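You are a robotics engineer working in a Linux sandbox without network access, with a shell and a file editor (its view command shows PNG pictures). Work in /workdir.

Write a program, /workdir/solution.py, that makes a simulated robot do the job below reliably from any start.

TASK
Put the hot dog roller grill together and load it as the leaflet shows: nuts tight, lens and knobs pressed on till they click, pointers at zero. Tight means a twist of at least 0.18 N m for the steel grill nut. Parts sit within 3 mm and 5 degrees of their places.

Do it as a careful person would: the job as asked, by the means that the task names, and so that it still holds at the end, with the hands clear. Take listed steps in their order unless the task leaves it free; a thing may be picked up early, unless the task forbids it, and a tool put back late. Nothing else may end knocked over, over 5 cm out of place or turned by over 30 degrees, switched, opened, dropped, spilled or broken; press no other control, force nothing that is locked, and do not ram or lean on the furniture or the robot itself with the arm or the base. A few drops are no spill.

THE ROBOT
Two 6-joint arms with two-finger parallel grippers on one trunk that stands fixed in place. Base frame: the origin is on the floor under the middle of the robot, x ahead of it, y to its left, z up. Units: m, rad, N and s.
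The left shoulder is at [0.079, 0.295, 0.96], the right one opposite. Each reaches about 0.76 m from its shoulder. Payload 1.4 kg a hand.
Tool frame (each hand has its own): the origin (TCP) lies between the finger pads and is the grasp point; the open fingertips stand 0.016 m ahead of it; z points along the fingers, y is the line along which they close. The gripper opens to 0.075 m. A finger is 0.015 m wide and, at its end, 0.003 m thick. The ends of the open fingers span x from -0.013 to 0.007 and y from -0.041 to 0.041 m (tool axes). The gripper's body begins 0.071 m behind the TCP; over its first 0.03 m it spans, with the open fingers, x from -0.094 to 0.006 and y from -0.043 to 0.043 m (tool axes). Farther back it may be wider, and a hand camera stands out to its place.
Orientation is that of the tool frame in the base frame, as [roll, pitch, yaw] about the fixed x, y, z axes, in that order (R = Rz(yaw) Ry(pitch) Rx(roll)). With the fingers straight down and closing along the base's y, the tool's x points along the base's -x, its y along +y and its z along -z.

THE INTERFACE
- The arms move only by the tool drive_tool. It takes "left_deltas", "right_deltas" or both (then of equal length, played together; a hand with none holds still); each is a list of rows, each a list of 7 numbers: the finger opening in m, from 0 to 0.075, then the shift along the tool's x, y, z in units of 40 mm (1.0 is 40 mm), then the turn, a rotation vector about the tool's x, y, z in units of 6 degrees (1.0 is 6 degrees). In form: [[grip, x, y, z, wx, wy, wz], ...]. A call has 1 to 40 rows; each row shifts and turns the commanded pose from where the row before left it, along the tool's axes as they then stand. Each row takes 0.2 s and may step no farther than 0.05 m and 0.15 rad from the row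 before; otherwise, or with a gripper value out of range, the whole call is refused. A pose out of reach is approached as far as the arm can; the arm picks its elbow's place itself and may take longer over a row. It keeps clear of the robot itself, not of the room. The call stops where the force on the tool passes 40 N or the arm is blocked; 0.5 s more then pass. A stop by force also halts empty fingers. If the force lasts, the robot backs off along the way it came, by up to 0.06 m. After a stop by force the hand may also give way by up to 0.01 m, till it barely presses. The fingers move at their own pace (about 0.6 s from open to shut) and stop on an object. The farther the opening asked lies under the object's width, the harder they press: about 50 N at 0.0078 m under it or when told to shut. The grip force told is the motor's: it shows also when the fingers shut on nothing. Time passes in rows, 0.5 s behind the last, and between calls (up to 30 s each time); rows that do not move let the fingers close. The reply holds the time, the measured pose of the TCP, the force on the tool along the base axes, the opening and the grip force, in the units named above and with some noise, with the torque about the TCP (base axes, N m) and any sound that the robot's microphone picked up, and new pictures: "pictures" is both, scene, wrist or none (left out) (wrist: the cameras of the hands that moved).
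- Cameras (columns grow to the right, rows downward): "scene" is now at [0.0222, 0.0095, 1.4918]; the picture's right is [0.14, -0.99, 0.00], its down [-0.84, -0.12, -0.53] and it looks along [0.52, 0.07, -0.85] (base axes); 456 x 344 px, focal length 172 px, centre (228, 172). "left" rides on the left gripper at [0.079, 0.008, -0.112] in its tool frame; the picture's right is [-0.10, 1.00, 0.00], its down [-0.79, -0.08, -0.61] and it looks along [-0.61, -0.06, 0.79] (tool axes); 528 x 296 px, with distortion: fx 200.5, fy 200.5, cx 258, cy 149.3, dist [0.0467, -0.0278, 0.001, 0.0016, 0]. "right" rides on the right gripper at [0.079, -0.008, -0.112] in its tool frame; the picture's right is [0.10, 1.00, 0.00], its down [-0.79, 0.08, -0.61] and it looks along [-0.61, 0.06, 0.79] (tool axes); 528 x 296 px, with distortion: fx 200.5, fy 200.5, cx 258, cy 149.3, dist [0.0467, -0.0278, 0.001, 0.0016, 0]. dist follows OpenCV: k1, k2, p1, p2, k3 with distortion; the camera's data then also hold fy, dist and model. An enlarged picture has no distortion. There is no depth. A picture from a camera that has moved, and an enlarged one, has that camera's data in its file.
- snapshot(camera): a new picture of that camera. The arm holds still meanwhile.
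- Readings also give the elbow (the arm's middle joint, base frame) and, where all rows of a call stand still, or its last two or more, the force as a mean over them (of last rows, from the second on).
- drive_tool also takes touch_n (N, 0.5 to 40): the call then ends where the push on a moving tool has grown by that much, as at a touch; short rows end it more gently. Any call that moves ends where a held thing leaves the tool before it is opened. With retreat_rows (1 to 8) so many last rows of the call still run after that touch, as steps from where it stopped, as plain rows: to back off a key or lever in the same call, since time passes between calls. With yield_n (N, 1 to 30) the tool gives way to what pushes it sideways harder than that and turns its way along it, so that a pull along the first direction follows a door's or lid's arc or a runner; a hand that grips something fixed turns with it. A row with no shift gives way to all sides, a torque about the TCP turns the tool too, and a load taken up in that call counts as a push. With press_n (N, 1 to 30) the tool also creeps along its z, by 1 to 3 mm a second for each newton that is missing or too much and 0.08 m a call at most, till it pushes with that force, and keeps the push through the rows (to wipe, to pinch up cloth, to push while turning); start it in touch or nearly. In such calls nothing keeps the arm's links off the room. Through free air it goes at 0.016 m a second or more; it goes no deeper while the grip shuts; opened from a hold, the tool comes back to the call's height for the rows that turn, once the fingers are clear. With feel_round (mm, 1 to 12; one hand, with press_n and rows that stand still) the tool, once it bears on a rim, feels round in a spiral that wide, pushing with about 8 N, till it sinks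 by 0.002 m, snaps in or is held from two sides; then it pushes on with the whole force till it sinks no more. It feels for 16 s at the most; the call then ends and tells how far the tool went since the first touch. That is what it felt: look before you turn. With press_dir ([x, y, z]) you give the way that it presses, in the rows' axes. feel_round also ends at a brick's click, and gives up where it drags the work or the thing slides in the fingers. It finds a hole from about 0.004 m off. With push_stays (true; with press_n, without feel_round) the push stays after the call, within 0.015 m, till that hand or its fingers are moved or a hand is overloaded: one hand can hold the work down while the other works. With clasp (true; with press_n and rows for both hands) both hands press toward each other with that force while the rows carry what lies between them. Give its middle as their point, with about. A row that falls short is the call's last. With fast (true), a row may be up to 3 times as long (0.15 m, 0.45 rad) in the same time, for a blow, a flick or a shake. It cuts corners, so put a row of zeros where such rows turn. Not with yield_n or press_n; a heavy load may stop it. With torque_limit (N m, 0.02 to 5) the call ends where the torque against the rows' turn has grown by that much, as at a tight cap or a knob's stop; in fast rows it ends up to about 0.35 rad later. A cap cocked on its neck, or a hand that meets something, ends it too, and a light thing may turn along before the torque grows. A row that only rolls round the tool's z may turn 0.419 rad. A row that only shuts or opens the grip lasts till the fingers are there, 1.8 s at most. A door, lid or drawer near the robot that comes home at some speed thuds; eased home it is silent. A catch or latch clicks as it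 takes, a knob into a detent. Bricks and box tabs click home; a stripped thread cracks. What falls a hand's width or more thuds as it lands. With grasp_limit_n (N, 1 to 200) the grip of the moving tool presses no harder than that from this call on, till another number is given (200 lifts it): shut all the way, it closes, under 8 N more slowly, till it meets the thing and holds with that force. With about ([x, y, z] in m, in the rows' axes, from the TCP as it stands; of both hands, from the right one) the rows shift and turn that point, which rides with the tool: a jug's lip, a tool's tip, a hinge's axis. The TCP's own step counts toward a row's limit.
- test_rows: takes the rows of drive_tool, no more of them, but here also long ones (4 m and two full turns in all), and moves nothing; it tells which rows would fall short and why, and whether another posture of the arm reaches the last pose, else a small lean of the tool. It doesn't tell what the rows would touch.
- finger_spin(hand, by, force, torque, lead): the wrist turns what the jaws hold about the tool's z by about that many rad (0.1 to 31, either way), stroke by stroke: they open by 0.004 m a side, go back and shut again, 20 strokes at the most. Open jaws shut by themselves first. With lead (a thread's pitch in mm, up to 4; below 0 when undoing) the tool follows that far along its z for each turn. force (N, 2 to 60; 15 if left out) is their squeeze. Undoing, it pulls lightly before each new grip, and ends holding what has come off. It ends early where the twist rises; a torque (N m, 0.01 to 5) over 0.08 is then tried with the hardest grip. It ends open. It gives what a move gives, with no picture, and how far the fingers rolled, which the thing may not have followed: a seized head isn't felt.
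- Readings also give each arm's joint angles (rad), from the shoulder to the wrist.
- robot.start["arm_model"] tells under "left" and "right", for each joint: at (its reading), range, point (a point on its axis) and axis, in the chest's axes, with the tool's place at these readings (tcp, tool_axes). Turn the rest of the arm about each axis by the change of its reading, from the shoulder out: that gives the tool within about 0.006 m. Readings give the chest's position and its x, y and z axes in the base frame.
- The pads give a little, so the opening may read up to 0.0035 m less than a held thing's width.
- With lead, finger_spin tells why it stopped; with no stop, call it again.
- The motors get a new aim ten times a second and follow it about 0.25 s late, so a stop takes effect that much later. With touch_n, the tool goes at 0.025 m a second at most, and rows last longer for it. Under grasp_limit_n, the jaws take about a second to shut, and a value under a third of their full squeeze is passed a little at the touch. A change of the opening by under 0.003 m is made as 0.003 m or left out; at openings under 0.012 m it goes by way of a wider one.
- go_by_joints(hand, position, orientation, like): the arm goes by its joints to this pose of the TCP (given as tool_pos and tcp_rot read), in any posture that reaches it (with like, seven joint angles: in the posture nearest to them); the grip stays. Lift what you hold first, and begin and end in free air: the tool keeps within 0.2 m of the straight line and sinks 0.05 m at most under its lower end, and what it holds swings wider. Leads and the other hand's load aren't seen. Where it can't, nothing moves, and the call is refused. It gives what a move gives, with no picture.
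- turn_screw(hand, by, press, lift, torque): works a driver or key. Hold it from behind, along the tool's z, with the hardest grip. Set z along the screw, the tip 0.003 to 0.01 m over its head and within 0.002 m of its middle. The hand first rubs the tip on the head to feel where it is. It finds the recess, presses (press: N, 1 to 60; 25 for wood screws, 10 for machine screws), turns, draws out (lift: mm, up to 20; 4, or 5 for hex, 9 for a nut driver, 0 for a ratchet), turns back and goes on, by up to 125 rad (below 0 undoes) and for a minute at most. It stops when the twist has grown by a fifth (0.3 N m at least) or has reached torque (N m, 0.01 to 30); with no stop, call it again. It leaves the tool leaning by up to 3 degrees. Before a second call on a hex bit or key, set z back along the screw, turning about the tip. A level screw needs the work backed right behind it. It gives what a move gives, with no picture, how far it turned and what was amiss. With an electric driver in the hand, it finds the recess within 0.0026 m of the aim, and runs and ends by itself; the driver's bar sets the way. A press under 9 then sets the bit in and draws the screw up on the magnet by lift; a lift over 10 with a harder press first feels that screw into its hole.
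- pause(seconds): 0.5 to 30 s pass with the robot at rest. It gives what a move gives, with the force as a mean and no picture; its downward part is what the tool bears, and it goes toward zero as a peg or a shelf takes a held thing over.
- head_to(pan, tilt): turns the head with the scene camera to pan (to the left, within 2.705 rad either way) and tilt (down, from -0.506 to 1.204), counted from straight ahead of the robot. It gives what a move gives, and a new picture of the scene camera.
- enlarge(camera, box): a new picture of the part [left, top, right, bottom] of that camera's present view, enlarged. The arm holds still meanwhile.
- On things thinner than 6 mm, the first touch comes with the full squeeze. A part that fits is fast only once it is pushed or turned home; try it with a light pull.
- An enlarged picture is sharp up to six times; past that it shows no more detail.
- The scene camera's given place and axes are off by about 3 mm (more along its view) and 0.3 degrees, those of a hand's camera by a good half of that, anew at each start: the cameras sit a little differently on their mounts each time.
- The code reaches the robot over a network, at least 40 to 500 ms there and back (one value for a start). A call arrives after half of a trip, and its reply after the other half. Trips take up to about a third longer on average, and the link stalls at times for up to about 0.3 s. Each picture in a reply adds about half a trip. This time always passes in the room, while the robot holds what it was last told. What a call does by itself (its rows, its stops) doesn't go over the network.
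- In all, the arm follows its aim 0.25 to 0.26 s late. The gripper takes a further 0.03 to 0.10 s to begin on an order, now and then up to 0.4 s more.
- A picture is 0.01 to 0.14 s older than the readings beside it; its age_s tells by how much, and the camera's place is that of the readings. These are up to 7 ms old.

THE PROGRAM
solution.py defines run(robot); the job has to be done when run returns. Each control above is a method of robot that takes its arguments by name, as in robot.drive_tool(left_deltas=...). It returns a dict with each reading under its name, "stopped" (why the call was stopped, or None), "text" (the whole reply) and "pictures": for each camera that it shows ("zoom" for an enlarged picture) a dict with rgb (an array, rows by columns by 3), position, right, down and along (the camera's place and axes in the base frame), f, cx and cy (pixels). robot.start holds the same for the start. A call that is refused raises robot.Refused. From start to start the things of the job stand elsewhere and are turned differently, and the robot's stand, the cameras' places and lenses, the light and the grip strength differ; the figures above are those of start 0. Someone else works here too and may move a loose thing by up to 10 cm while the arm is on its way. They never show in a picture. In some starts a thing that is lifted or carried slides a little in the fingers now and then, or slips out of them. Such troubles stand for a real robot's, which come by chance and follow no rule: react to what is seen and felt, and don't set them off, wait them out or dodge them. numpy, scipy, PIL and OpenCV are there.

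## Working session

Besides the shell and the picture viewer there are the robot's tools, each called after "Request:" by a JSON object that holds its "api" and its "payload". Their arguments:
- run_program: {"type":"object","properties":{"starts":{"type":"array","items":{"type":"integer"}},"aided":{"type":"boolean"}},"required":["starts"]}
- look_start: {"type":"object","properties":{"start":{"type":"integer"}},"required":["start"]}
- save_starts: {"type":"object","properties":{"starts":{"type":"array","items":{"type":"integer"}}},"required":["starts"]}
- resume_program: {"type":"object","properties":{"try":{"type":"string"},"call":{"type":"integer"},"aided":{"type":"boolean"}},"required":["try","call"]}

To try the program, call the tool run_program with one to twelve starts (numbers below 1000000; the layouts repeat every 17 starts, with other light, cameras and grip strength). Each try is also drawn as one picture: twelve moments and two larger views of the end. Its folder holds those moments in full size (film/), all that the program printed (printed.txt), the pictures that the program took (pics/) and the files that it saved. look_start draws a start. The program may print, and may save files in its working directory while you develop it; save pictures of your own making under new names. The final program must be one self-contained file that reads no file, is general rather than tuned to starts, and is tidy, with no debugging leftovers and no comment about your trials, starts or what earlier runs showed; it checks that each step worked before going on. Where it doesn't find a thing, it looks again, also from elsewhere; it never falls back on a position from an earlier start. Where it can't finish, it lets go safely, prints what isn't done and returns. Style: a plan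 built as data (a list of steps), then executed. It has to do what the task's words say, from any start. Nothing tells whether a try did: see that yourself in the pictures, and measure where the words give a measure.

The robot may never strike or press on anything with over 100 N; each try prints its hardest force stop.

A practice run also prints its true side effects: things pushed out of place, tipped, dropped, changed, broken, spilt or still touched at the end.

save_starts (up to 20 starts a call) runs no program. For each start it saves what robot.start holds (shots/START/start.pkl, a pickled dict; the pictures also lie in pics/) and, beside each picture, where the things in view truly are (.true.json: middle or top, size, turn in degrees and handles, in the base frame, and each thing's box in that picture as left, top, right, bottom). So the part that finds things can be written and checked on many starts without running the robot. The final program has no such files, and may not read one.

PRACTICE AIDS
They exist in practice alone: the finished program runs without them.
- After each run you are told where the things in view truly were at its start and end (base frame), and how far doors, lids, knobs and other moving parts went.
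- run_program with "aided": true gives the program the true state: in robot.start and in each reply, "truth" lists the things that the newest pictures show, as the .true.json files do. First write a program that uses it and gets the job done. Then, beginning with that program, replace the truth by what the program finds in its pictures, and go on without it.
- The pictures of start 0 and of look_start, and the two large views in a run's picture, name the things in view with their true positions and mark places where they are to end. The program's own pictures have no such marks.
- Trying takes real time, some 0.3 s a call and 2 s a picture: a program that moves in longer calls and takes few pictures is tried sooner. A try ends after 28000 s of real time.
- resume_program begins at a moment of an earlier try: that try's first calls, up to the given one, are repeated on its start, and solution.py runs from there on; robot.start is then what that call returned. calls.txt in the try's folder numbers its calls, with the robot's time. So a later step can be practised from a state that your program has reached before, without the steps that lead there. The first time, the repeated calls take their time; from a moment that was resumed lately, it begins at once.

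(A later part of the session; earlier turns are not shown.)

View /workdir/v/a.png

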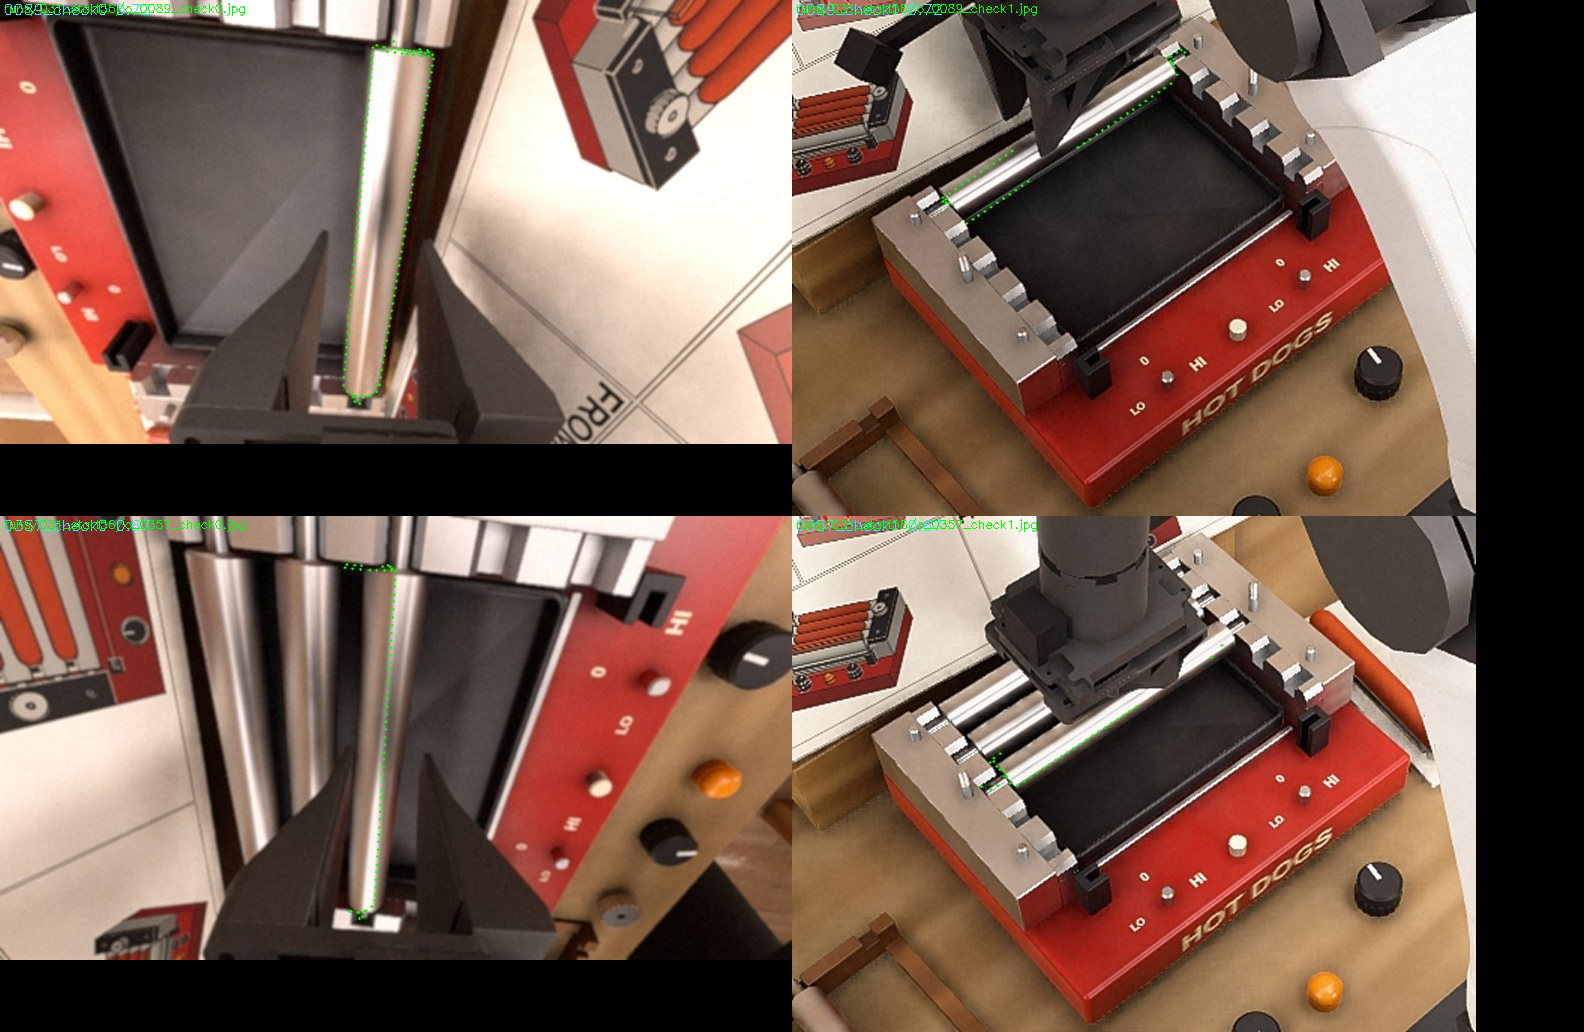

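```bash
cd /workdir; wc -l src/*.py; ls runs | tail -5; cat src/j_job.py
```

```text
   108 src/a_geom.py
   128 src/b_shape.py
   178 src/c_kit.py
   218 src/d_vision.py
    84 src/e_kinematics.py
   216 src/f_kinds.py
   249 src/g_arm.py
    74 src/h_head.py
   450 src/i_scene.py
   657 src/j_job.py
    40 src/k_plan.py
    43 src/kin0.py
  2445 total
030_start7
031_start56
031_start57
031_start59
031_start69
# ---------------------------------------------------------------- looking for things with the head

class Lookout:
    """Builds the scene from the head's pictures, and keeps it up to date."""

    def __init__(self, robot):
        self.robot, self.head = robot, Head(robot)
        self.scene = self.first_view = None
        self.arms = [Arm(robot, side) for side in SIDES]

    def travel(self, arm, q):
        """Swing an arm to the given joint angles, with the other one out of its way."""
        for other in self.arms:
            if other is not arm and not other.held and min(norm(other.q - PARKED), norm(other.q - RAISED)) > 0.2:
                other.swing(route(self.scene, other, PARKED), 0.035)
        arm.swing(route(self.scene, arm, q), 0.025 if arm.held else 0.035)

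    def bulk(self):
        """The parts of the robot, as screens for the head's views."""
        return [(shape, np.eye(4), 0.008) for shape in (CHEST, *[arm.shape() for arm in self.arms])]

    def head_screens(self):
        placed = [(thing.kind.shape, thing.T) for thing in self.scene.things if thing.placed]
        return [(shape, T, 0.002) for shape, T in self.scene.solids()[:2] + placed] + self.bulk()

    def clear_view(self, points):
        """Take the arms out of the head's way."""
        for arm in self.arms:
            postures = arm.q, PARKED, RAISED
            hidden = [arm_shape(arm.side, q).hides(self.head.wide.camera[:3, 3], points, 0.01).mean() for q in postures]
            best = np.argmin(np.add(hidden, (0, 0.01, 0.02)))
            if best:
                self.travel(arm, postures[best])

    def panorama(self):
        self.clear_view(self.scene.spots()[::37])
        return stitch(self.head.tiles(self.scene.leaflet), self.scene.leaflet, (-0.42, 0.24), (-0.6, 0.6))

    def survey(self):
        """Find the grill and all the parts."""
        for arm in self.arms:
            arm.swing([PARKED], 0.035)
        grill = self.head.find_grill()
        self.scene = Scene(grill, self.head.find_leaflet(grill))
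        self.first_view, screens = self.panorama(), self.head_screens()
        for kind in KINDS:
            for T in search(kind, self.first_view, self.scene.spots(), screens, kind.count):
                self.scene.things.append(Thing(kind, T, resting(kind, T, 2.5, 1.5)))
                self.scene.fixtures += [(kind.stand, level(T, T[2, 3]))] if kind.stand else []

    def sight(self, kind, view, spots, screens):
        """Add to the scene a thing of the kind that a view shows at one of the spots. Returns it, or None."""
        stands = self.scene.stands(kind)
        for T in search(kind, view, spots, screens, 1, stands):
            thing = Thing(kind, T, resting(kind, T, 3, 2), unsure=bool(kind.falls))
            if stands and not any(in_row(T, place) for place in stands):
                ray = T[:3, 3] - view.camera[:3, 3]
                lower = ray * (kind.lie()[2, 3] - kind.rest * MM) / ray[2]
                thing.T = shifted(T, lower * (self.scene.room(thing, shifted(T, lower)[None], MM)[0] > 0))
                thing.doubt += spread((0, 0, 2), (0, 2, 0), T)
                thing.doubt[:3, :3] += 0.3 * np.outer(lower, lower)
            self.scene.things.append(thing)
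            return thing
        return None

    def find_again(self, thing):
        """Look for a thing near where it was, and return it. If it isn't there, it is lost until a wider search."""
        scene, middle = self.scene, level(thing.T, TABLE_Z)[:3, 3]
        self.clear_view(padded(middle, 0.1))
        scene.things.remove(thing)
        scene.mistakes += [thing.T] * (thing.misses > 2)
        spots = scene.spots()
        found = self.sight(thing.kind, self.head.view(padded(middle, 0.2)), spots[norm(spots - middle) < 0.15],
                           self.head_screens())
        if found and norm(offset(thing.T, found.T)[:2]) < 0.008:
            found.misses = thing.misses
        return found

    def overview(self):
        """The head's view of the grill, with its camera set right by the grill's edges."""
        grill = self.scene.grill
        view = self.head.view(padded(apply(grill, np.concatenate(GRILL.corners)), 0.01))
        view.screens = self.bulk()
        parts = [(thing.kind.shape, thing.T, MM) for thing in self.scene.things if thing.placed]
        fit = locate(GRILL, grill, spread(2, 0.3), [view], parts, enough=0.45)
        if fit.share < 0.25 and fit.count > 60:
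            raise Trouble("the grill isn't where it was")
        view.camera = grill @ inv(fit.T) @ view.camera
        return view

    def follow_grill(self):
        """Find the grill again, if it has been moved."""
        grill = self.scene.grill
        for _ in range(2):
            with suppress(Trouble):
                return self.overview()
            self.clear_view(padded(grill[:3, 3], 0.15))
        view = self.head.view(padded(grill[:3, 3], 0.25))
        fit = locate(GRILL, grill, spread((50, 50, 0.5), (0.1, 0.1, 8)), [view], self.bulk(), samples=12000)
        if fit.share > 0.35:
            self.scene.move_grill(level(fit.T, TABLE_Z))


# ---------------------------------------------------------------- handling things

class Hands(Lookout):
    """Takes things up and puts them down, guided by the hands' cameras."""

    # Where to aim at each try to seat a part: mm along and across the camera's view.
    SEEKING = (0, 0), (0, 0), (1.2, 0), (-1.2, 0), (0, 1.2), (0, -1.2), (2.4, 0), (-2.4, 0)

    def __init__(self, robot):
        super().__init__(robot)
        self.thing = None  # the one that is being fetched or carried

    def travel_to(self, arm, tool):
        self.travel(arm, arm.solve(tool)[0])

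    def hover(self, arm, target, tilt, roll, far):
        """Point the open hand at a target from about so far, tilted away from the shoulder and rolled (degrees)."""
        toward = np.arctan2(*(target - shoulder(arm.side))[1::-1])
        more, back = grid(np.arange(-45, 31, 5), np.arange(0, 0.3, 0.03))
        tools = (at(*target) @ turn(EZ, toward) @ FINGERS_DOWN @ turn(EY, -(tilt + more) * DEG)
                 @ turn(EZ, roll * DEG) @ at(z=-far - back))
        q, room = arm.solve(tools)
        able = (room > 0.01) & off_body(arm.side, q) & (q[:, 2] < Arm.TIGHT_BEND)
        able &= self.scene.clearance(arm, q, 0.075, 0.05) > 0.045
        if able.any():
            arm.opening = 0.075
            self.travel(arm, q[np.where(able, np.abs(more) / 200 + back, np.inf).argmin()])

    # -- looking with the hands

    def screens(self, arm, but=()):
        """All that may hide something from a hand's camera, except for the given things and shapes."""
        near = [(hand_shape(arm.width), arm.tool())] + ([(arm.held.kind.shape, arm.load())] if arm.held else [])
        return [(shape, T, 2 * MM) for shape, T in near if shape not in but] + self.scene.screens([arm.held, *but])

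    def see_grill(self, arm, view, **search):
        """Correct an arm by the grill's edges. Where many should show but don't fit, its errors are sought anew."""
        grill, screens, known = self.scene.grill, self.screens(arm, [GRILL]), arm.P.copy()
        plain = len(view.visible(GRILL, grill, screens)[0]) > 150
        fit = arm.observe(GRILL, lambda x: grill, [view], spread(0.1, 0.03), screens, 0.35 + 0.08 * plain, **search)
        if plain and not fit:
            self.overview()
            arm.P[arm.BASE, arm.BASE] += spread(8, 0.8)
            fit = arm.observe(GRILL, lambda x: grill, [view], spread(0.1, 0.03), screens, 0.5, samples=5000)
            arm.P = arm.P if fit else known
        return fit

    def calibrate(self, arm):
        """Learn where the hand's camera sits, and how the arm's readings differ from its true pose."""
        if arm.calibrated:
            return
        target, fits = apply(self.scene.grill, (-0.02, 0, 0.05)), []
        for stance in ((25, 0, 0.22), (40, 60, 0.15), (25, -60, 0.15)):
            self.hover(arm, target, *stance)
            if not any(fits):
                view = arm.view(apply(arm.tool(), finger_points(arm.width)[:70]), 2)
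                arm.observe(finger_outlines(arm.width), arm.tool, [view], spread(0.3, 0.2))
                self.see_grill(arm, arm.view(padded(target, 0.25)), samples=5000)
            fits.append(self.see_grill(arm, arm.view(apply(self.scene.grill, np.concatenate(GRILL.corners)))))
        if not any(fits):
            raise Trouble(f"the {arm.side} hand's camera doesn't make out the grill")
        arm.calibrated = True

    def see_thing(self, arm, thing):
        kind = thing.kind
        view = arm.view(padded(apply(thing.T, kind.shape.surface()), 0.012))
        fit = arm.observe(kind.shape, lambda x: thing.T, [view], thing.doubt, self.screens(arm, [thing]),
                          kind.plain - 0.05 * thing.misses)
        if not fit:
            thing.misses += 1
            raise Trouble(f"the {kind.name} isn't where it was")
        thing.T = fit.T @ pointing(kind, view, fit.T)

    def see_held(self, arm, view=None):
        """Look how the load sits in the fingers, where it may have slid."""
        kind = arm.held.kind
        view = view or arm.view(padded(apply(arm.load(), kind.shape.surface()), 0.008))
        screens = [screen for screen in self.screens(arm) if screen[0] is not kind.shape]
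        for slide in (1, 2.5, 7):
            arm.P[arm.GRIP, arm.GRIP] += spread((2, 0, 2), (0, 2.5 if kind.period else 1.5, 0)) * slide ** 2
            if arm.observe(kind.shape, arm.load, [view], spread(0.05, 0.03), screens, kind.plain, enough=0.9):
                arm.grip = arm.grip if arm.held.fallen() else arm.grip @ pointing(kind, view, arm.load())
                return
        arm.set_grip(arm.in_hand(), spread(2, 2))
        raise Trouble(f"the {kind.name} doesn't show in the fingers as it should")

    def see_from_above(self, arm):
        """Let the head tell where the load is along its length, which the hand's camera sees end on."""
        along = np.r_[0.0015 * arm.in_hand()[:3, 0], 0, 0, 0]
        arm.P[arm.GRIP, arm.GRIP] += np.outer(along, along)
        arm.observe(arm.held.kind.shape, arm.load, [self.overview()], spread(0.6, 0.4), riding=False, enough=1)

    def aim_at(self, arm, goal):
        """Look at the load and at the grill around its goal."""
        view = arm.view(padded(apply(np.array([arm.load(), goal]), arm.held.kind.shape.surface()), 0.025))
        self.see_held(arm, view)
        self.see_grill(arm, view)

    def look_from(self, target, stance, radius):
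        """The view of a target, from a stance over it, of the hand that is nearer to it."""
        arm = min(self.arms, key=lambda arm: norm(target - shoulder(arm.side)))
        self.calibrate(arm)
        self.hover(arm, target, *stance)
        view = arm.view(padded(target, radius))
        view.screens = [(hand_shape(arm.width), arm.tool(), 2 * MM)]
        return view

    def inspect(self, thing):
        """Look from two sides how a small thing lies. If it isn't there, it is taken out of the scene."""
        kind, spot = thing.kind, np.r_[apply(thing.T, thing.kind.waist * MM * EZ)[:2], TABLE_Z]
        views = [self.look_from(spot + 0.01 * EZ, (20, roll, 0.05), 0.04) for roll in (60, -60)]
        fit = find_lie(kind, spot, views, self.scene.screens([thing], 2 * MM))
        if fit.share * min(fit.count / 100, 1) > 0.38:
            thing.T, thing.unsure = fit.T @ pointing(kind, views[0], fit.T), False
            thing.doubt = resting(kind, thing.T, 2.5, 1.5)
        else:
            self.scene.things.remove(thing)
            self.scene.mistakes.append(thing.T)

    def searches(self, kind):
        """Search the table for a thing of the kind, with the head and then the hands, pausing after each look."""
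        scene, view, screens = self.scene, self.panorama(), self.head_screens()
        self.sight(kind, view, scene.spots(), screens)
        yield
        for spot in novelties(view, self.first_view, scene.spots(), screens + scene.screens()) if kind.falls else ():
            scene.things.append(Thing(kind, at(*spot), spread(7, 4), unsure=True))
            yield
        y, x = grid((0.12, -0.12, 0.36, -0.36), (-0.25, -0.02))
        for target in [*[T[:3, 3] for T in scene.stands(kind)[:1]], *apply(scene.leaflet, np.c_[x, y, 0 * x])]:
            view, spots = self.look_from(target, (15, 0, 0.25), 0.18), scene.spots()
            spots = spots[view.holds(view.project(spots), 20) & (norm(spots - target) < 0.27)]
            self.sight(kind, view, spots, scene.screens())
            yield

    def find(self, kind):
        """The loose things of a kind, sought anew if none is known."""
        for _ in itertools.chain([None], self.searches(kind)):
            for thing in [thing for thing in self.scene.things if thing.kind is kind and thing.unsure]:
                self.inspect(thing)
            if self.scene.loose(kind):
                return self.scene.loose(kind)
        raise Trouble(f"no {kind.name} is to be seen")

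    # -- getting hold of a thing

    def fetch(self, kind, home):
        """Get a thing of the kind into a hand that can put it at home. Returns that arm."""
        for done in range(10):
            plan = plan_fetch(self.scene, self.arms, self.find(kind), home, 2 * done)
            if not plan:
                self.thing = self.scene.loose(kind)[0]
                self.thing.misses += 2
                break
            arms = [part.arm for part in (plan.first, plan.second) if part] if isinstance(plan, Relay) else [plan.arm]
            if all(arm.calibrated for arm in arms):
                with suppress(Replan):
                    {Grasp: self.pick, Relay: self.relay, Pull: self.pull}[type(plan)](plan)
            for arm in arms:
                self.calibrate(arm)
            if arms[-1].held:
                return arms[-1]
        raise Trouble(f"no hand gets hold of the {kind.name}")

    def approach(self, arm, thing, tool, opening):
        """Bring the hand over a pose on a thing and look. Returns that pose as the thing truly lies."""
        self.thing, on_thing, arm.opening = thing, inv(thing.T) @ tool, opening
        self.travel_to(arm, arm.above(tool, 0.045))
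        self.see_thing(arm, thing)
        change, tool = offset(tool, thing.T @ on_thing), thing.T @ on_thing
        spoilt = norm(change[:3]) > 0.015 or norm(change[3:]) > 15 * DEG or arm.solve(tool)[1] < 3 * MM
        if spoilt and not any(other.held for other in self.arms):
            raise Replan(f"the {thing.kind.name} lies otherwise")
        return tool

    def pull(self, pull):
        arm, thing = pull.arm, pull.thing
< truncated lines 299-372 >
... MM)

        thing = arm.held
        self.travel_to(arm, over(35))
        with suppress(Trouble):
            self.see_held(arm)
        arm.settle(over(24), 1.5, 3, 1.5, 2)
        self.lower(arm, over, 22, 0)
        self.release(arm)
        thing.T = shifted(place, (thing.T - place)[:3, 3] * (1, 1, 0))
        thing.doubt = resting(thing.kind, thing.T, 3, 2)

    def lay_aside(self, arm, for_good=False):
        """Put the load back where it lay, or else on a free place nearby."""
        thing = arm.held
        places = [thing.T] if thing.T[2, 3] < TABLE_Z + 0.03 else []
        if for_good or not thing.kind.stand:
            free = self.scene.places(thing, arm.load()[:, 3])
            places += list(free[np.argsort(norm(offset(arm.load(), free) * np.repeat((1, 0.05), 3)))[:800:4]])
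        for place in places:
            goal = self.goal_for(arm, place)
            if goal is not None:
                return self.set_down(arm, goal)

    def seat(self, arm, home):
        """Bring the load over its home and let it down there."""
        thing, kind, goal = arm.held, arm.held.kind, self.goal_for(arm, home)
        if goal is None:
            raise Trouble(f"the {kind.name} can't be brought to its place as it is held")
        ahead = unit((goal @ inv(arm.in_hand()))[:3, 0] * (1, 1, 0))

        def over(height):
            aside = np.dot(self.SEEKING[thing.blocks % len(self.SEEKING)], [ahead, np.cross(EZ, ahead)])
            aside -= (kind is WIENER) * (aside @ goal[:3, 0]) * goal[:3, 0]
            return shifted(goal, (aside + height * EZ) * MM) @ inv(arm.in_hand())

        self.travel_to(arm, over(kind.entry + 24))
        for _ in range(3):
            self.aim_at(arm, goal)
            arm.correct(arm.move(over(kind.entry + 11)), 0.8)
            arm.settle(over(kind.entry + 5), 1.5, 2.5, 0.8, 3)
            self.aim_at(arm, goal)
            if kind in (PAN, GUARD, WIENER):
                self.see_from_above(arm)
            arm.settle(over(kind.entry + 3), 0.7, 2.5, 0.5)
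            if norm(offset(arm.tool(), over(0))[:2]) < 2.5 * MM:
                down = not kind.entry or self.lower(arm, over, kind.entry, kind.proud)
                if down and (not kind.slack or self.feel_middle(arm, goal[:3, 0], kind.slack)):
                    thing.fast = arm.heard_snap()
                    return
                thing.blocks += 1
            arm.move(over(kind.entry + 22), 0.008)
        raise Trouble(f"the {kind.name} doesn't go into its place")

    def lower(self, arm, over, height, floor):
        """Let the load down to the floor height in steps, pushing a little where it lags. False if it is blocked."""
        push, moment = 0, arm.moment
        while push < 5 and norm(arm.moment - moment) < 0.35:
            goal = max(height - 7, floor)
            miss = arm.move(over(goal), 0.003, push=-push * EZ)
            height, before = goal - miss[2] / MM, height
            if arm.heard_snap() or height < floor + 1.5 and push > arm.held.kind.weight:
                break
            push += 1.2 * (before - height < 3 or goal == floor)
            arm.correct(miss * SIDEWAYS, 0 if push else 0.5)
        return arm.heard_snap() or height < floor + 2.5 and norm(miss[:2]) < 4.5 * MM

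    def feel_middle(self, arm, way, slack):
        """Slide the load to the wall at each end, and then to the middle. False if the walls aren't felt."""
        start, stops = shifted(arm.tool(), MM * EZ), []
        for side in SIGNS:
            miss = arm.move(shifted(start, side * (slack + 7) * MM * way), 0.003, push=1.5 * side * way)
            stops.append(side * (slack + 7) - miss[:3] @ way / MM)
        felt = abs(stops[0] - stops[1] - 2 * slack) < 3.5
        arm.settle(shifted(start, felt * np.mean(stops) * MM * way), 0.7, 2, 2, 5)
        return felt

    def release(self, arm):
        """Open the fingers as far as there is room, and lift the hand off."""
        thing = arm.held
        thing.T, arm.held = arm.load(), None
        with suppress(Trouble):
            arm.relax()
        arm.jaws(self.scene.opening_for(arm, arm.q, thing), grasp_limit_n=200)
        arm.move(arm.above(arm.tool(), 0.035), 0.008)

    # -- seeing whether it sits

    def measure(self, thing, home, views, screens):
        """Find in the views where a thing lies that should be at home. Returns the nudge by which it is off."""
        kind, goal = thing.kind, nearest_twin(thing.kind, home, thing.T)
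        seated = spread((1.5, 1.5, 0.7), (0.7, 0.7, 1.5)) if kind.period else spread((0.4, 0.4, 2), (1, 1, 0.01))
        doubts = seated + (kind is WIENER) * spread((2.5, 0, 0), 0, home), spread((12, 12, 5), 5)
        fits = [locate(kind.shape, goal, doubt, views, screens, enough=1) for doubt in doubts]
        shares = [fit.share * (fit.count > 10) for fit in fits]
        loose = int(shares[0] < kind.plain - 0.05 or shares[1] > shares[0] + 0.12)
        fit, thing.doubt = fits[loose], doubts[loose]
        if shares[loose] < kind.plain - 0.05:
            raise Trouble(f"the {kind.name} isn't at its place")
        thing.T = fit.T @ pointing(kind, views[0], fit.T)
        return offset(goal, thing.T)

    def check(self, arm, thing, home):
        """Look with the hand and the head whether a thing sits at home."""
        view = arm.view(padded(apply(home, thing.kind.shape.surface()), 0.03))
        self.see_grill(arm, view)
        miss = self.measure(thing, home, [view, self.overview()], self.screens(arm, [thing]))
        far, askew = norm(miss[:3]) / MM, norm(miss[3:]) / DEG
        if far > thing.kind.leeway or askew > 4.2:
            raise Trouble(f"the {thing.kind.name} sits {far:.1f} mm and {askew:.1f} degrees off")
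        thing.T = nearest_twin(thing.kind, home, thing.T)

    def look_down(self, thing, home):
        """Measure with the head alone, which sees both ends of a long thing."""
        self.clear_view(apply(home, thing.kind.shape.surface()))
        return self.measure(thing, home, [self.overview()], self.scene.screens([thing]))


# ---------------------------------------------------------------- the steps of the job

class Job(Hands):
    SNAP_PUSHES = 7, 11, 14, 17, 20, 23, 26, 29  # N
    TIGHT = 0.3  # N m over the friction of a free nut; the task asks for 0.18

    def home(self, step):
        return self.scene.grill @ at(*np.multiply(step.place[:3], MM)) @ turn(EZ, step.place[3] * DEG)

    def carry_out(self, step, tries=8):
        """Put a part at the step's place and fasten it, trying again after each mishap."""
        self.thing, self.scene.vain = None, []
        for done in range(tries):
            try:
                if not (self.thing and self.thing.placed):
                    self.put(step)
                return getattr(self, step.fasten)(step, self.thing) if step.fasten else None
            except (Trouble, self.robot.Refused) as trouble:
                print(f"{step.name}: {trouble}")
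            with suppress(Trouble, self.robot.Refused):
                self.recover(keep=None if done % 2 else step.kind)
        raise Trouble("it went wrong too often")

    def put(self, step):
        """Put a loose part at the step's place."""
        kind, home = step.kind, self.home(step)
        arm = next((arm for arm in self.arms if arm.held), None) or self.fetch(kind, shifted(home, step.drop * MM * EZ))
        thing = arm.held
        if thing.kind is not kind:
            raise Trouble(f"the {thing.kind.name} is still in the hand")
        self.seat(arm, shifted(home, step.drop * MM * EZ))
        thing.astray = True
        self.release(arm)
        if kind is not WIENER:
            self.check(arm, thing, shifted(home, (0 if thing.fast else kind.proud) * MM * EZ))
        thing.placed, thing.astray = True, False

    def centre(self, step, thing):
        """Slide a thing that nothing guides until it sits at home, asking a little less after each slide."""
        kind, home = thing.kind, self.home(step)
        while True:
            thing.placed, thing.astray = False, True
            miss = self.look_down(thing, home)
            slide = miss[:3] @ home[:3, 0] * home[:3, 0]
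            thing.placed = norm(miss[:3] - slide) < 3.5 * MM and norm(miss[3:]) < 4.2 * DEG
            thing.T = shifted(nearest_twin(kind, home, thing.T), slide) if thing.placed else thing.T
            if thing.placed and norm(slide) < min(1.6 + 0.3 * thing.slides, 2.8) * MM:
                thing.astray = False
                return
            thing.slides += 1
            grasp = least(plan_grasp(self.scene, thing, Choice(arm, kind.holds, rate_holds(kind.holds)))
                          for arm in self.arms if arm.calibrated and thing.placed)
            if not grasp or thing.slides % 6 == 0:
                thing.placed = False
                raise Trouble(f"the {kind.name} sits {norm(miss[:3]) / MM:.1f} mm off")
            self.take_hold(grasp)
            grasp.arm.settle(shifted(grasp.arm.tool(), -slide), 0.6, 2.5, 2)
            self.release(grasp.arm)

    def tighten(self, step, nut):
        """Screw a nut down, stroke by stroke, until it holds against the twist that makes it tight."""
        nut.T = shifted(self.home(step), MM * EZ)
        arm, tools = max([(arm, plan_strokes(self.scene, arm, nut)) for arm in self.arms], key=lambda p: len(p[1]))
        if len(tools) < 3:
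            raise Trouble("no hand can turn the nut")
        self.calibrate(arm)
        arm.opening = 0.05
        self.travel_to(arm, arm.above(tools[0], 0.03))
        self.see_grill(arm, arm.view(padded(nut.T[:3, 3], 0.07)))
        arm.settle(tools[0], 1.5, 2, 1.5, 3)
        free, stiff = [0.05], False
        for _ in range(8 * 45 // (len(tools) - 1)):
            if stiff and self.wring(arm, nut, self.TIGHT + np.median(free)):
                self.lift_off(arm, 0.05)
                return self.check(arm, nut, self.home(step))
            stiff = not stiff and not self.stroke(arm, nut, tools, free)
            reached = norm(offset(tools, arm.tool())[:, 3:]).argmin()
            miss = arm.follow(0.05, tools[reached::-1])
            arm.correct(miss, 0.4)
            if norm(miss[:3]) > 0.005:
                arm.settle(tools[0], 2, 3, 2, 3)
        raise Trouble("the nut doesn't get tight")

    def stroke(self, arm, nut, tools, free):
        """Give a nut one stroke with a light grip, and note the twist among the free ones. False if it resists."""
        try:
            miss = arm.follow(0, tools[1:], -1.5 * EZ, grasp_limit_n=24, torque_limit=0.15)
        except Trouble:
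            return False
        if not arm.grips(NUT):
            raise Trouble("the fingers missed the nut")
        free.append(arm.twist_about(nut.T[:3, 3]))
        return free[-1] < np.median(free) + 0.1 and norm(miss[:2]) < 0.004

    def wring(self, arm, nut, twist):
        """Turn a nut on in small steps with the hardest grip. True once it has held against the twist."""
        arm.jaws(0, grasp_limit_n=200)
        if not arm.grips(NUT):
            raise Trouble("the fingers missed the nut")
        arm.relax()
        start, felt = inv(nut.T) @ arm.tool(), []
        for angle in np.arange(1, 30) * 1.2 * DEG:
            arm.move(nut.T @ turn(EZ, -angle) @ start)
            felt.append(arm.twist_about(nut.T[:3, 3]))
            if min(felt[-2:]) > twist - 0.05 and felt[-1] > twist:
                return True
            if len(felt) > 6 and max(felt[-4:]) < twist / 2.5:
                break
        return False

    def press(self, step, thing):
        """Press a part onto its post with the shut fingertips until it snaps, unless it has done so as it went on."""
        if thing.fast:
            return
        home, thing.placed, thing.astray = self.home(step), False, True
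        top = apply(home, (0, 0, np.concatenate(thing.kind.shape.corners)[:, 2].max() + thing.kind.proud * MM))
        plan = least(plan_press(self.scene, arm, thing, top) for arm in self.arms)
        if not plan:
            raise Trouble(f"no hand can press the {thing.kind.name} on")
        arm, tool = plan.arm, plan.tool
        self.calibrate(arm)
        arm.opening = 0
        self.travel_to(arm, arm.above(tool, 0.025))
        self.see_grill(arm, arm.view(padded(top, 0.07)))
        arm.settle(arm.above(tool, 0.006), 1, 2.5, 1.5, 4)
        arm.sounds = ""
        for _ in range(4):
            miss = arm.move(tool, 0.005, push=-3 * EZ)
            if norm(miss[:2]) < 2 * MM:
                break
            arm.correct(miss * SIDEWAYS, 1)
            arm.move(arm.above(tool, 0.008))
        for push in self.SNAP_PUSHES:
            miss = arm.move(tool, 0.005, push=-push * EZ)
            if arm.heard_snap() or norm(miss[:2]) > 0.008:
                break
            arm.correct(miss * SIDEWAYS, 0.5)
        arm.move(tool, 0.012)
        arm.move(arm.above(tool, 0.035))
        if not arm.heard_snap():
            self.scene.vain.append(tool)
            raise Trouble(f"the {thing.kind.name} hasn't clicked")
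        self.check(arm, thing, home)
        thing.placed, thing.astray, thing.fast = True, False, True

    # -- after a mishap

    def lift_off(self, arm, opening):
        """Stop pushing, set the fingers and raise the hand."""
        with suppress(Trouble):
            arm.relax()
        arm.jaws(opening, **{"grasp_limit_n": 200} if opening else {})
        arm.move(arm.above(arm.tool(), 0.035), 0.008)

    def recover(self, keep):
        """Take the hands clear, holding on only to a thing of the kind to keep, and look for what has moved."""
        for arm in self.arms:
            if arm.held:
                with suppress(Trouble):
                    arm.jaws(0)
                if not arm.grips(arm.held.kind):
                    arm.held.T, arm.held = arm.load(), None
            if arm.tool()[2, 3] < TABLE_Z + 0.15:
                around = not arm.held and arm.width > MM
                self.lift_off(arm, max(arm.opening, arm.width + 0.008 * (arm.squeeze > 1)) if around else 0)
            if arm.adrift and not arm.held:
                self.travel(arm, PARKED)
        self.follow_grill()
        thing, holding = self.thing, [arm for arm in self.arms if arm.held]
        if holding and holding[0].held.kind is not keep:
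            self.lay_aside(holding[0])
        elif not holding and thing in self.scene.things and not thing.placed:
            if thing.astray and 0 < thing.misses < 5:
                with suppress(Trouble):
                    return self.look_down(thing, thing.T)
            if thing.misses or not thing.astray:
                self.find_again(thing)

    def withdraw(self):
        """Set down what the hands still hold, and take them clear."""
        for arm in self.arms if self.scene else ():
            with suppress(Trouble, self.robot.Refused):
                if arm.held:
                    self.lay_aside(arm, for_good=True)
                self.travel(arm, PARKED)
```

```bash
cd /workdir; sed -n 236,318p src/j_job.py; cat src/k_plan.py
```

```text
            yield

    def find(self, kind):
        """The loose things of a kind, sought anew if none is known."""
        for _ in itertools.chain([None], self.searches(kind)):
            for thing in [thing for thing in self.scene.things if thing.kind is kind and thing.unsure]:
                self.inspect(thing)
            if self.scene.loose(kind):
                return self.scene.loose(kind)
        raise Trouble(f"no {kind.name} is to be seen")

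    # -- getting hold of a thing

    def fetch(self, kind, home):
        """Get a thing of the kind into a hand that can put it at home. Returns that arm."""
        for done in range(10):
            plan = plan_fetch(self.scene, self.arms, self.find(kind), home, 2 * done)
            if not plan:
                self.thing = self.scene.loose(kind)[0]
                self.thing.misses += 2
                break
            arms = [part.arm for part in (plan.first, plan.second) if part] if isinstance(plan, Relay) else [plan.arm]
            if all(arm.calibrated for arm in arms):
                with suppress(Replan):
                    {Grasp: self.pick, Relay: self.relay, Pull: self.pull}[type(plan)](plan)
            for arm in arms:
                self.calibrate(arm)
            if arms[-1].held:
                return arms[-1]
        raise Trouble(f"no hand gets hold of the {kind.name}")

    def approach(self, arm, thing, tool, opening):
        """Bring the hand over a pose on a thing and look. Returns that pose as the thing truly lies."""
        self.thing, on_thing, arm.opening = thing, inv(thing.T) @ tool, opening
        self.travel_to(arm, arm.above(tool, 0.045))
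        self.see_thing(arm, thing)
        change, tool = offset(tool, thing.T @ on_thing), thing.T @ on_thing
        spoilt = norm(change[:3]) > 0.015 or norm(change[3:]) > 15 * DEG or arm.solve(tool)[1] < 3 * MM
        if spoilt and not any(other.held for other in self.arms):
            raise Replan(f"the {thing.kind.name} lies otherwise")
        return tool

    def pull(self, pull):
        arm, thing = pull.arm, pull.thing
        start, before = self.approach(arm, thing, pull.start, 0), thing.T
        arm.settle(arm.above(start, 0.016), 1.5, 3, 2, 3)
        arm.settle(start, 2.5, 2, 3, 2)
        for share in (0.33, 0.67, 1):
            miss = arm.move(shifted(start, share * pull.way), 0.005, push=-pull.push * EZ)
            arm.correct(miss * (1, 1, 1, 0, 0, 0), 0.5)
        arm.move(shifted(start, pull.way), 0.005)
        arm.relax()
        arm.move(shifted(arm.tool(), 0.03 * EZ - 0.004 * unit(pull.way)))
        thing.T = pull.end
        found = self.find_again(thing)
        if found and norm(offset(before, found.T)[:3]) < norm(offset(before, pull.end)[:3]) / 4:
            self.scene.vain += [start] * 4

    def take_hold(self, grasp):
        """Shut the fingers on a thing where it lies."""
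        arm, thing, kind = grasp.arm, grasp.thing, grasp.thing.kind
        opening = self.scene.opening_for(arm, arm.solve(grasp.tool)[0], thing) if thing.astray else thing.opening() * MM
        tool = self.approach(arm, thing, grasp.tool, opening)
        self.scene.vain.append(tool)
        arm.correct(arm.move(arm.above(tool, 0.02)))
        for higher in np.add((0, 2.5), thing.astray * kind.shallower) * MM:
            arm.settle(shifted(tool, higher * EZ), 1.5, 1.2, 1.0, 3 if thing.astray else 5)
            miss = offset(np.eye(4), inv(tool) @ arm.tool()) * (1, 0, 1, 0, 1, 0)
            if norm(miss[:3]) > 0.006 + higher:
                raise Trouble(f"the fingers don't get down to the {kind.name}")
            arm.jaws(0, grasp_limit_n=kind.squeeze)
            if arm.width < (kind.width + 3) * MM:
                break
            arm.jaws(opening)
        if not arm.grips(kind):
            thing.misses += 2
            raise Trouble(f"the fingers missed the {kind.name}")
        self.scene.vain.pop()
        arm.held, arm.sounds, thing.placed = thing, "", False
        arm.set_grip(inv(grasp.hold @ nudged(np.eye(4), miss)), spread((1, 0.6, 1), (1.5, 2, 1.5)))

    def pick(self, grasp, giver=None):
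        """Take a thing up from where it lies, or from the other hand."""
# ---------------------------------------------------------------- the plan

@dataclass
class Step:
    """Put a part of a kind at a place in the grill's frame (mm, degrees), and fasten it."""
    name: str
    kind: Kind
    place: tuple
    fasten: str = ""  # the method of Job that fastens it
    drop: float = 0  # how far over its place it is aimed at


def make_plan():
    sides = ("left", 1), ("right", -1)
    return [
        Step("drip pan", PAN, (BED_X, 0, DECK_Z, 90)),
        *[Step(f"roller {i + 1}", ROLLER, (x, 0, AXLE_Z, 90)) for i, x in enumerate(SLOT_XS[::-1])],
        *[Step(f"{side} axle cover", COVER, (BED_X, j * STUD_Y, WALL_Z, 0)) for side, j in sides],
        *[Step(f"{side} nut", NUT, (BED_X, j * STUD_Y, WALL_Z + COVER_HEIGHT, 0), "tighten") for side, j in sides],
        Step("lens", LENS, (SHAFT_X, 0, DECK_Z, 0), "press"),
        *[Step(f"{side} knob", KNOB, (SHAFT_X, j * SHAFT_Y, DECK_Z, 0), "press") for side, j in sides],
        Step("splash guard", GUARD, (BRACKET_X, 0, DECK_Z + 2, 90)),
        *[Step(f"wiener {i + 1}", WIENER, (x - 15, 0, 90.7, 90), "centre", 5) for i, x in enumerate(SLOT_XS[:0:-1])],
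    ]


def run(robot):
    job, plan = Job(robot), make_plan()
    try:
        job.survey()
        while plan:
            job.carry_out(plan[0])
            plan.pop(0)
        print("The grill is put together and loaded.")
    except (Trouble, robot.Refused) as trouble:
        print(f"Stopped: {trouble}. Not done: {', '.join(step.name for step in plan)}.")
    finally:
        job.withdraw()
```

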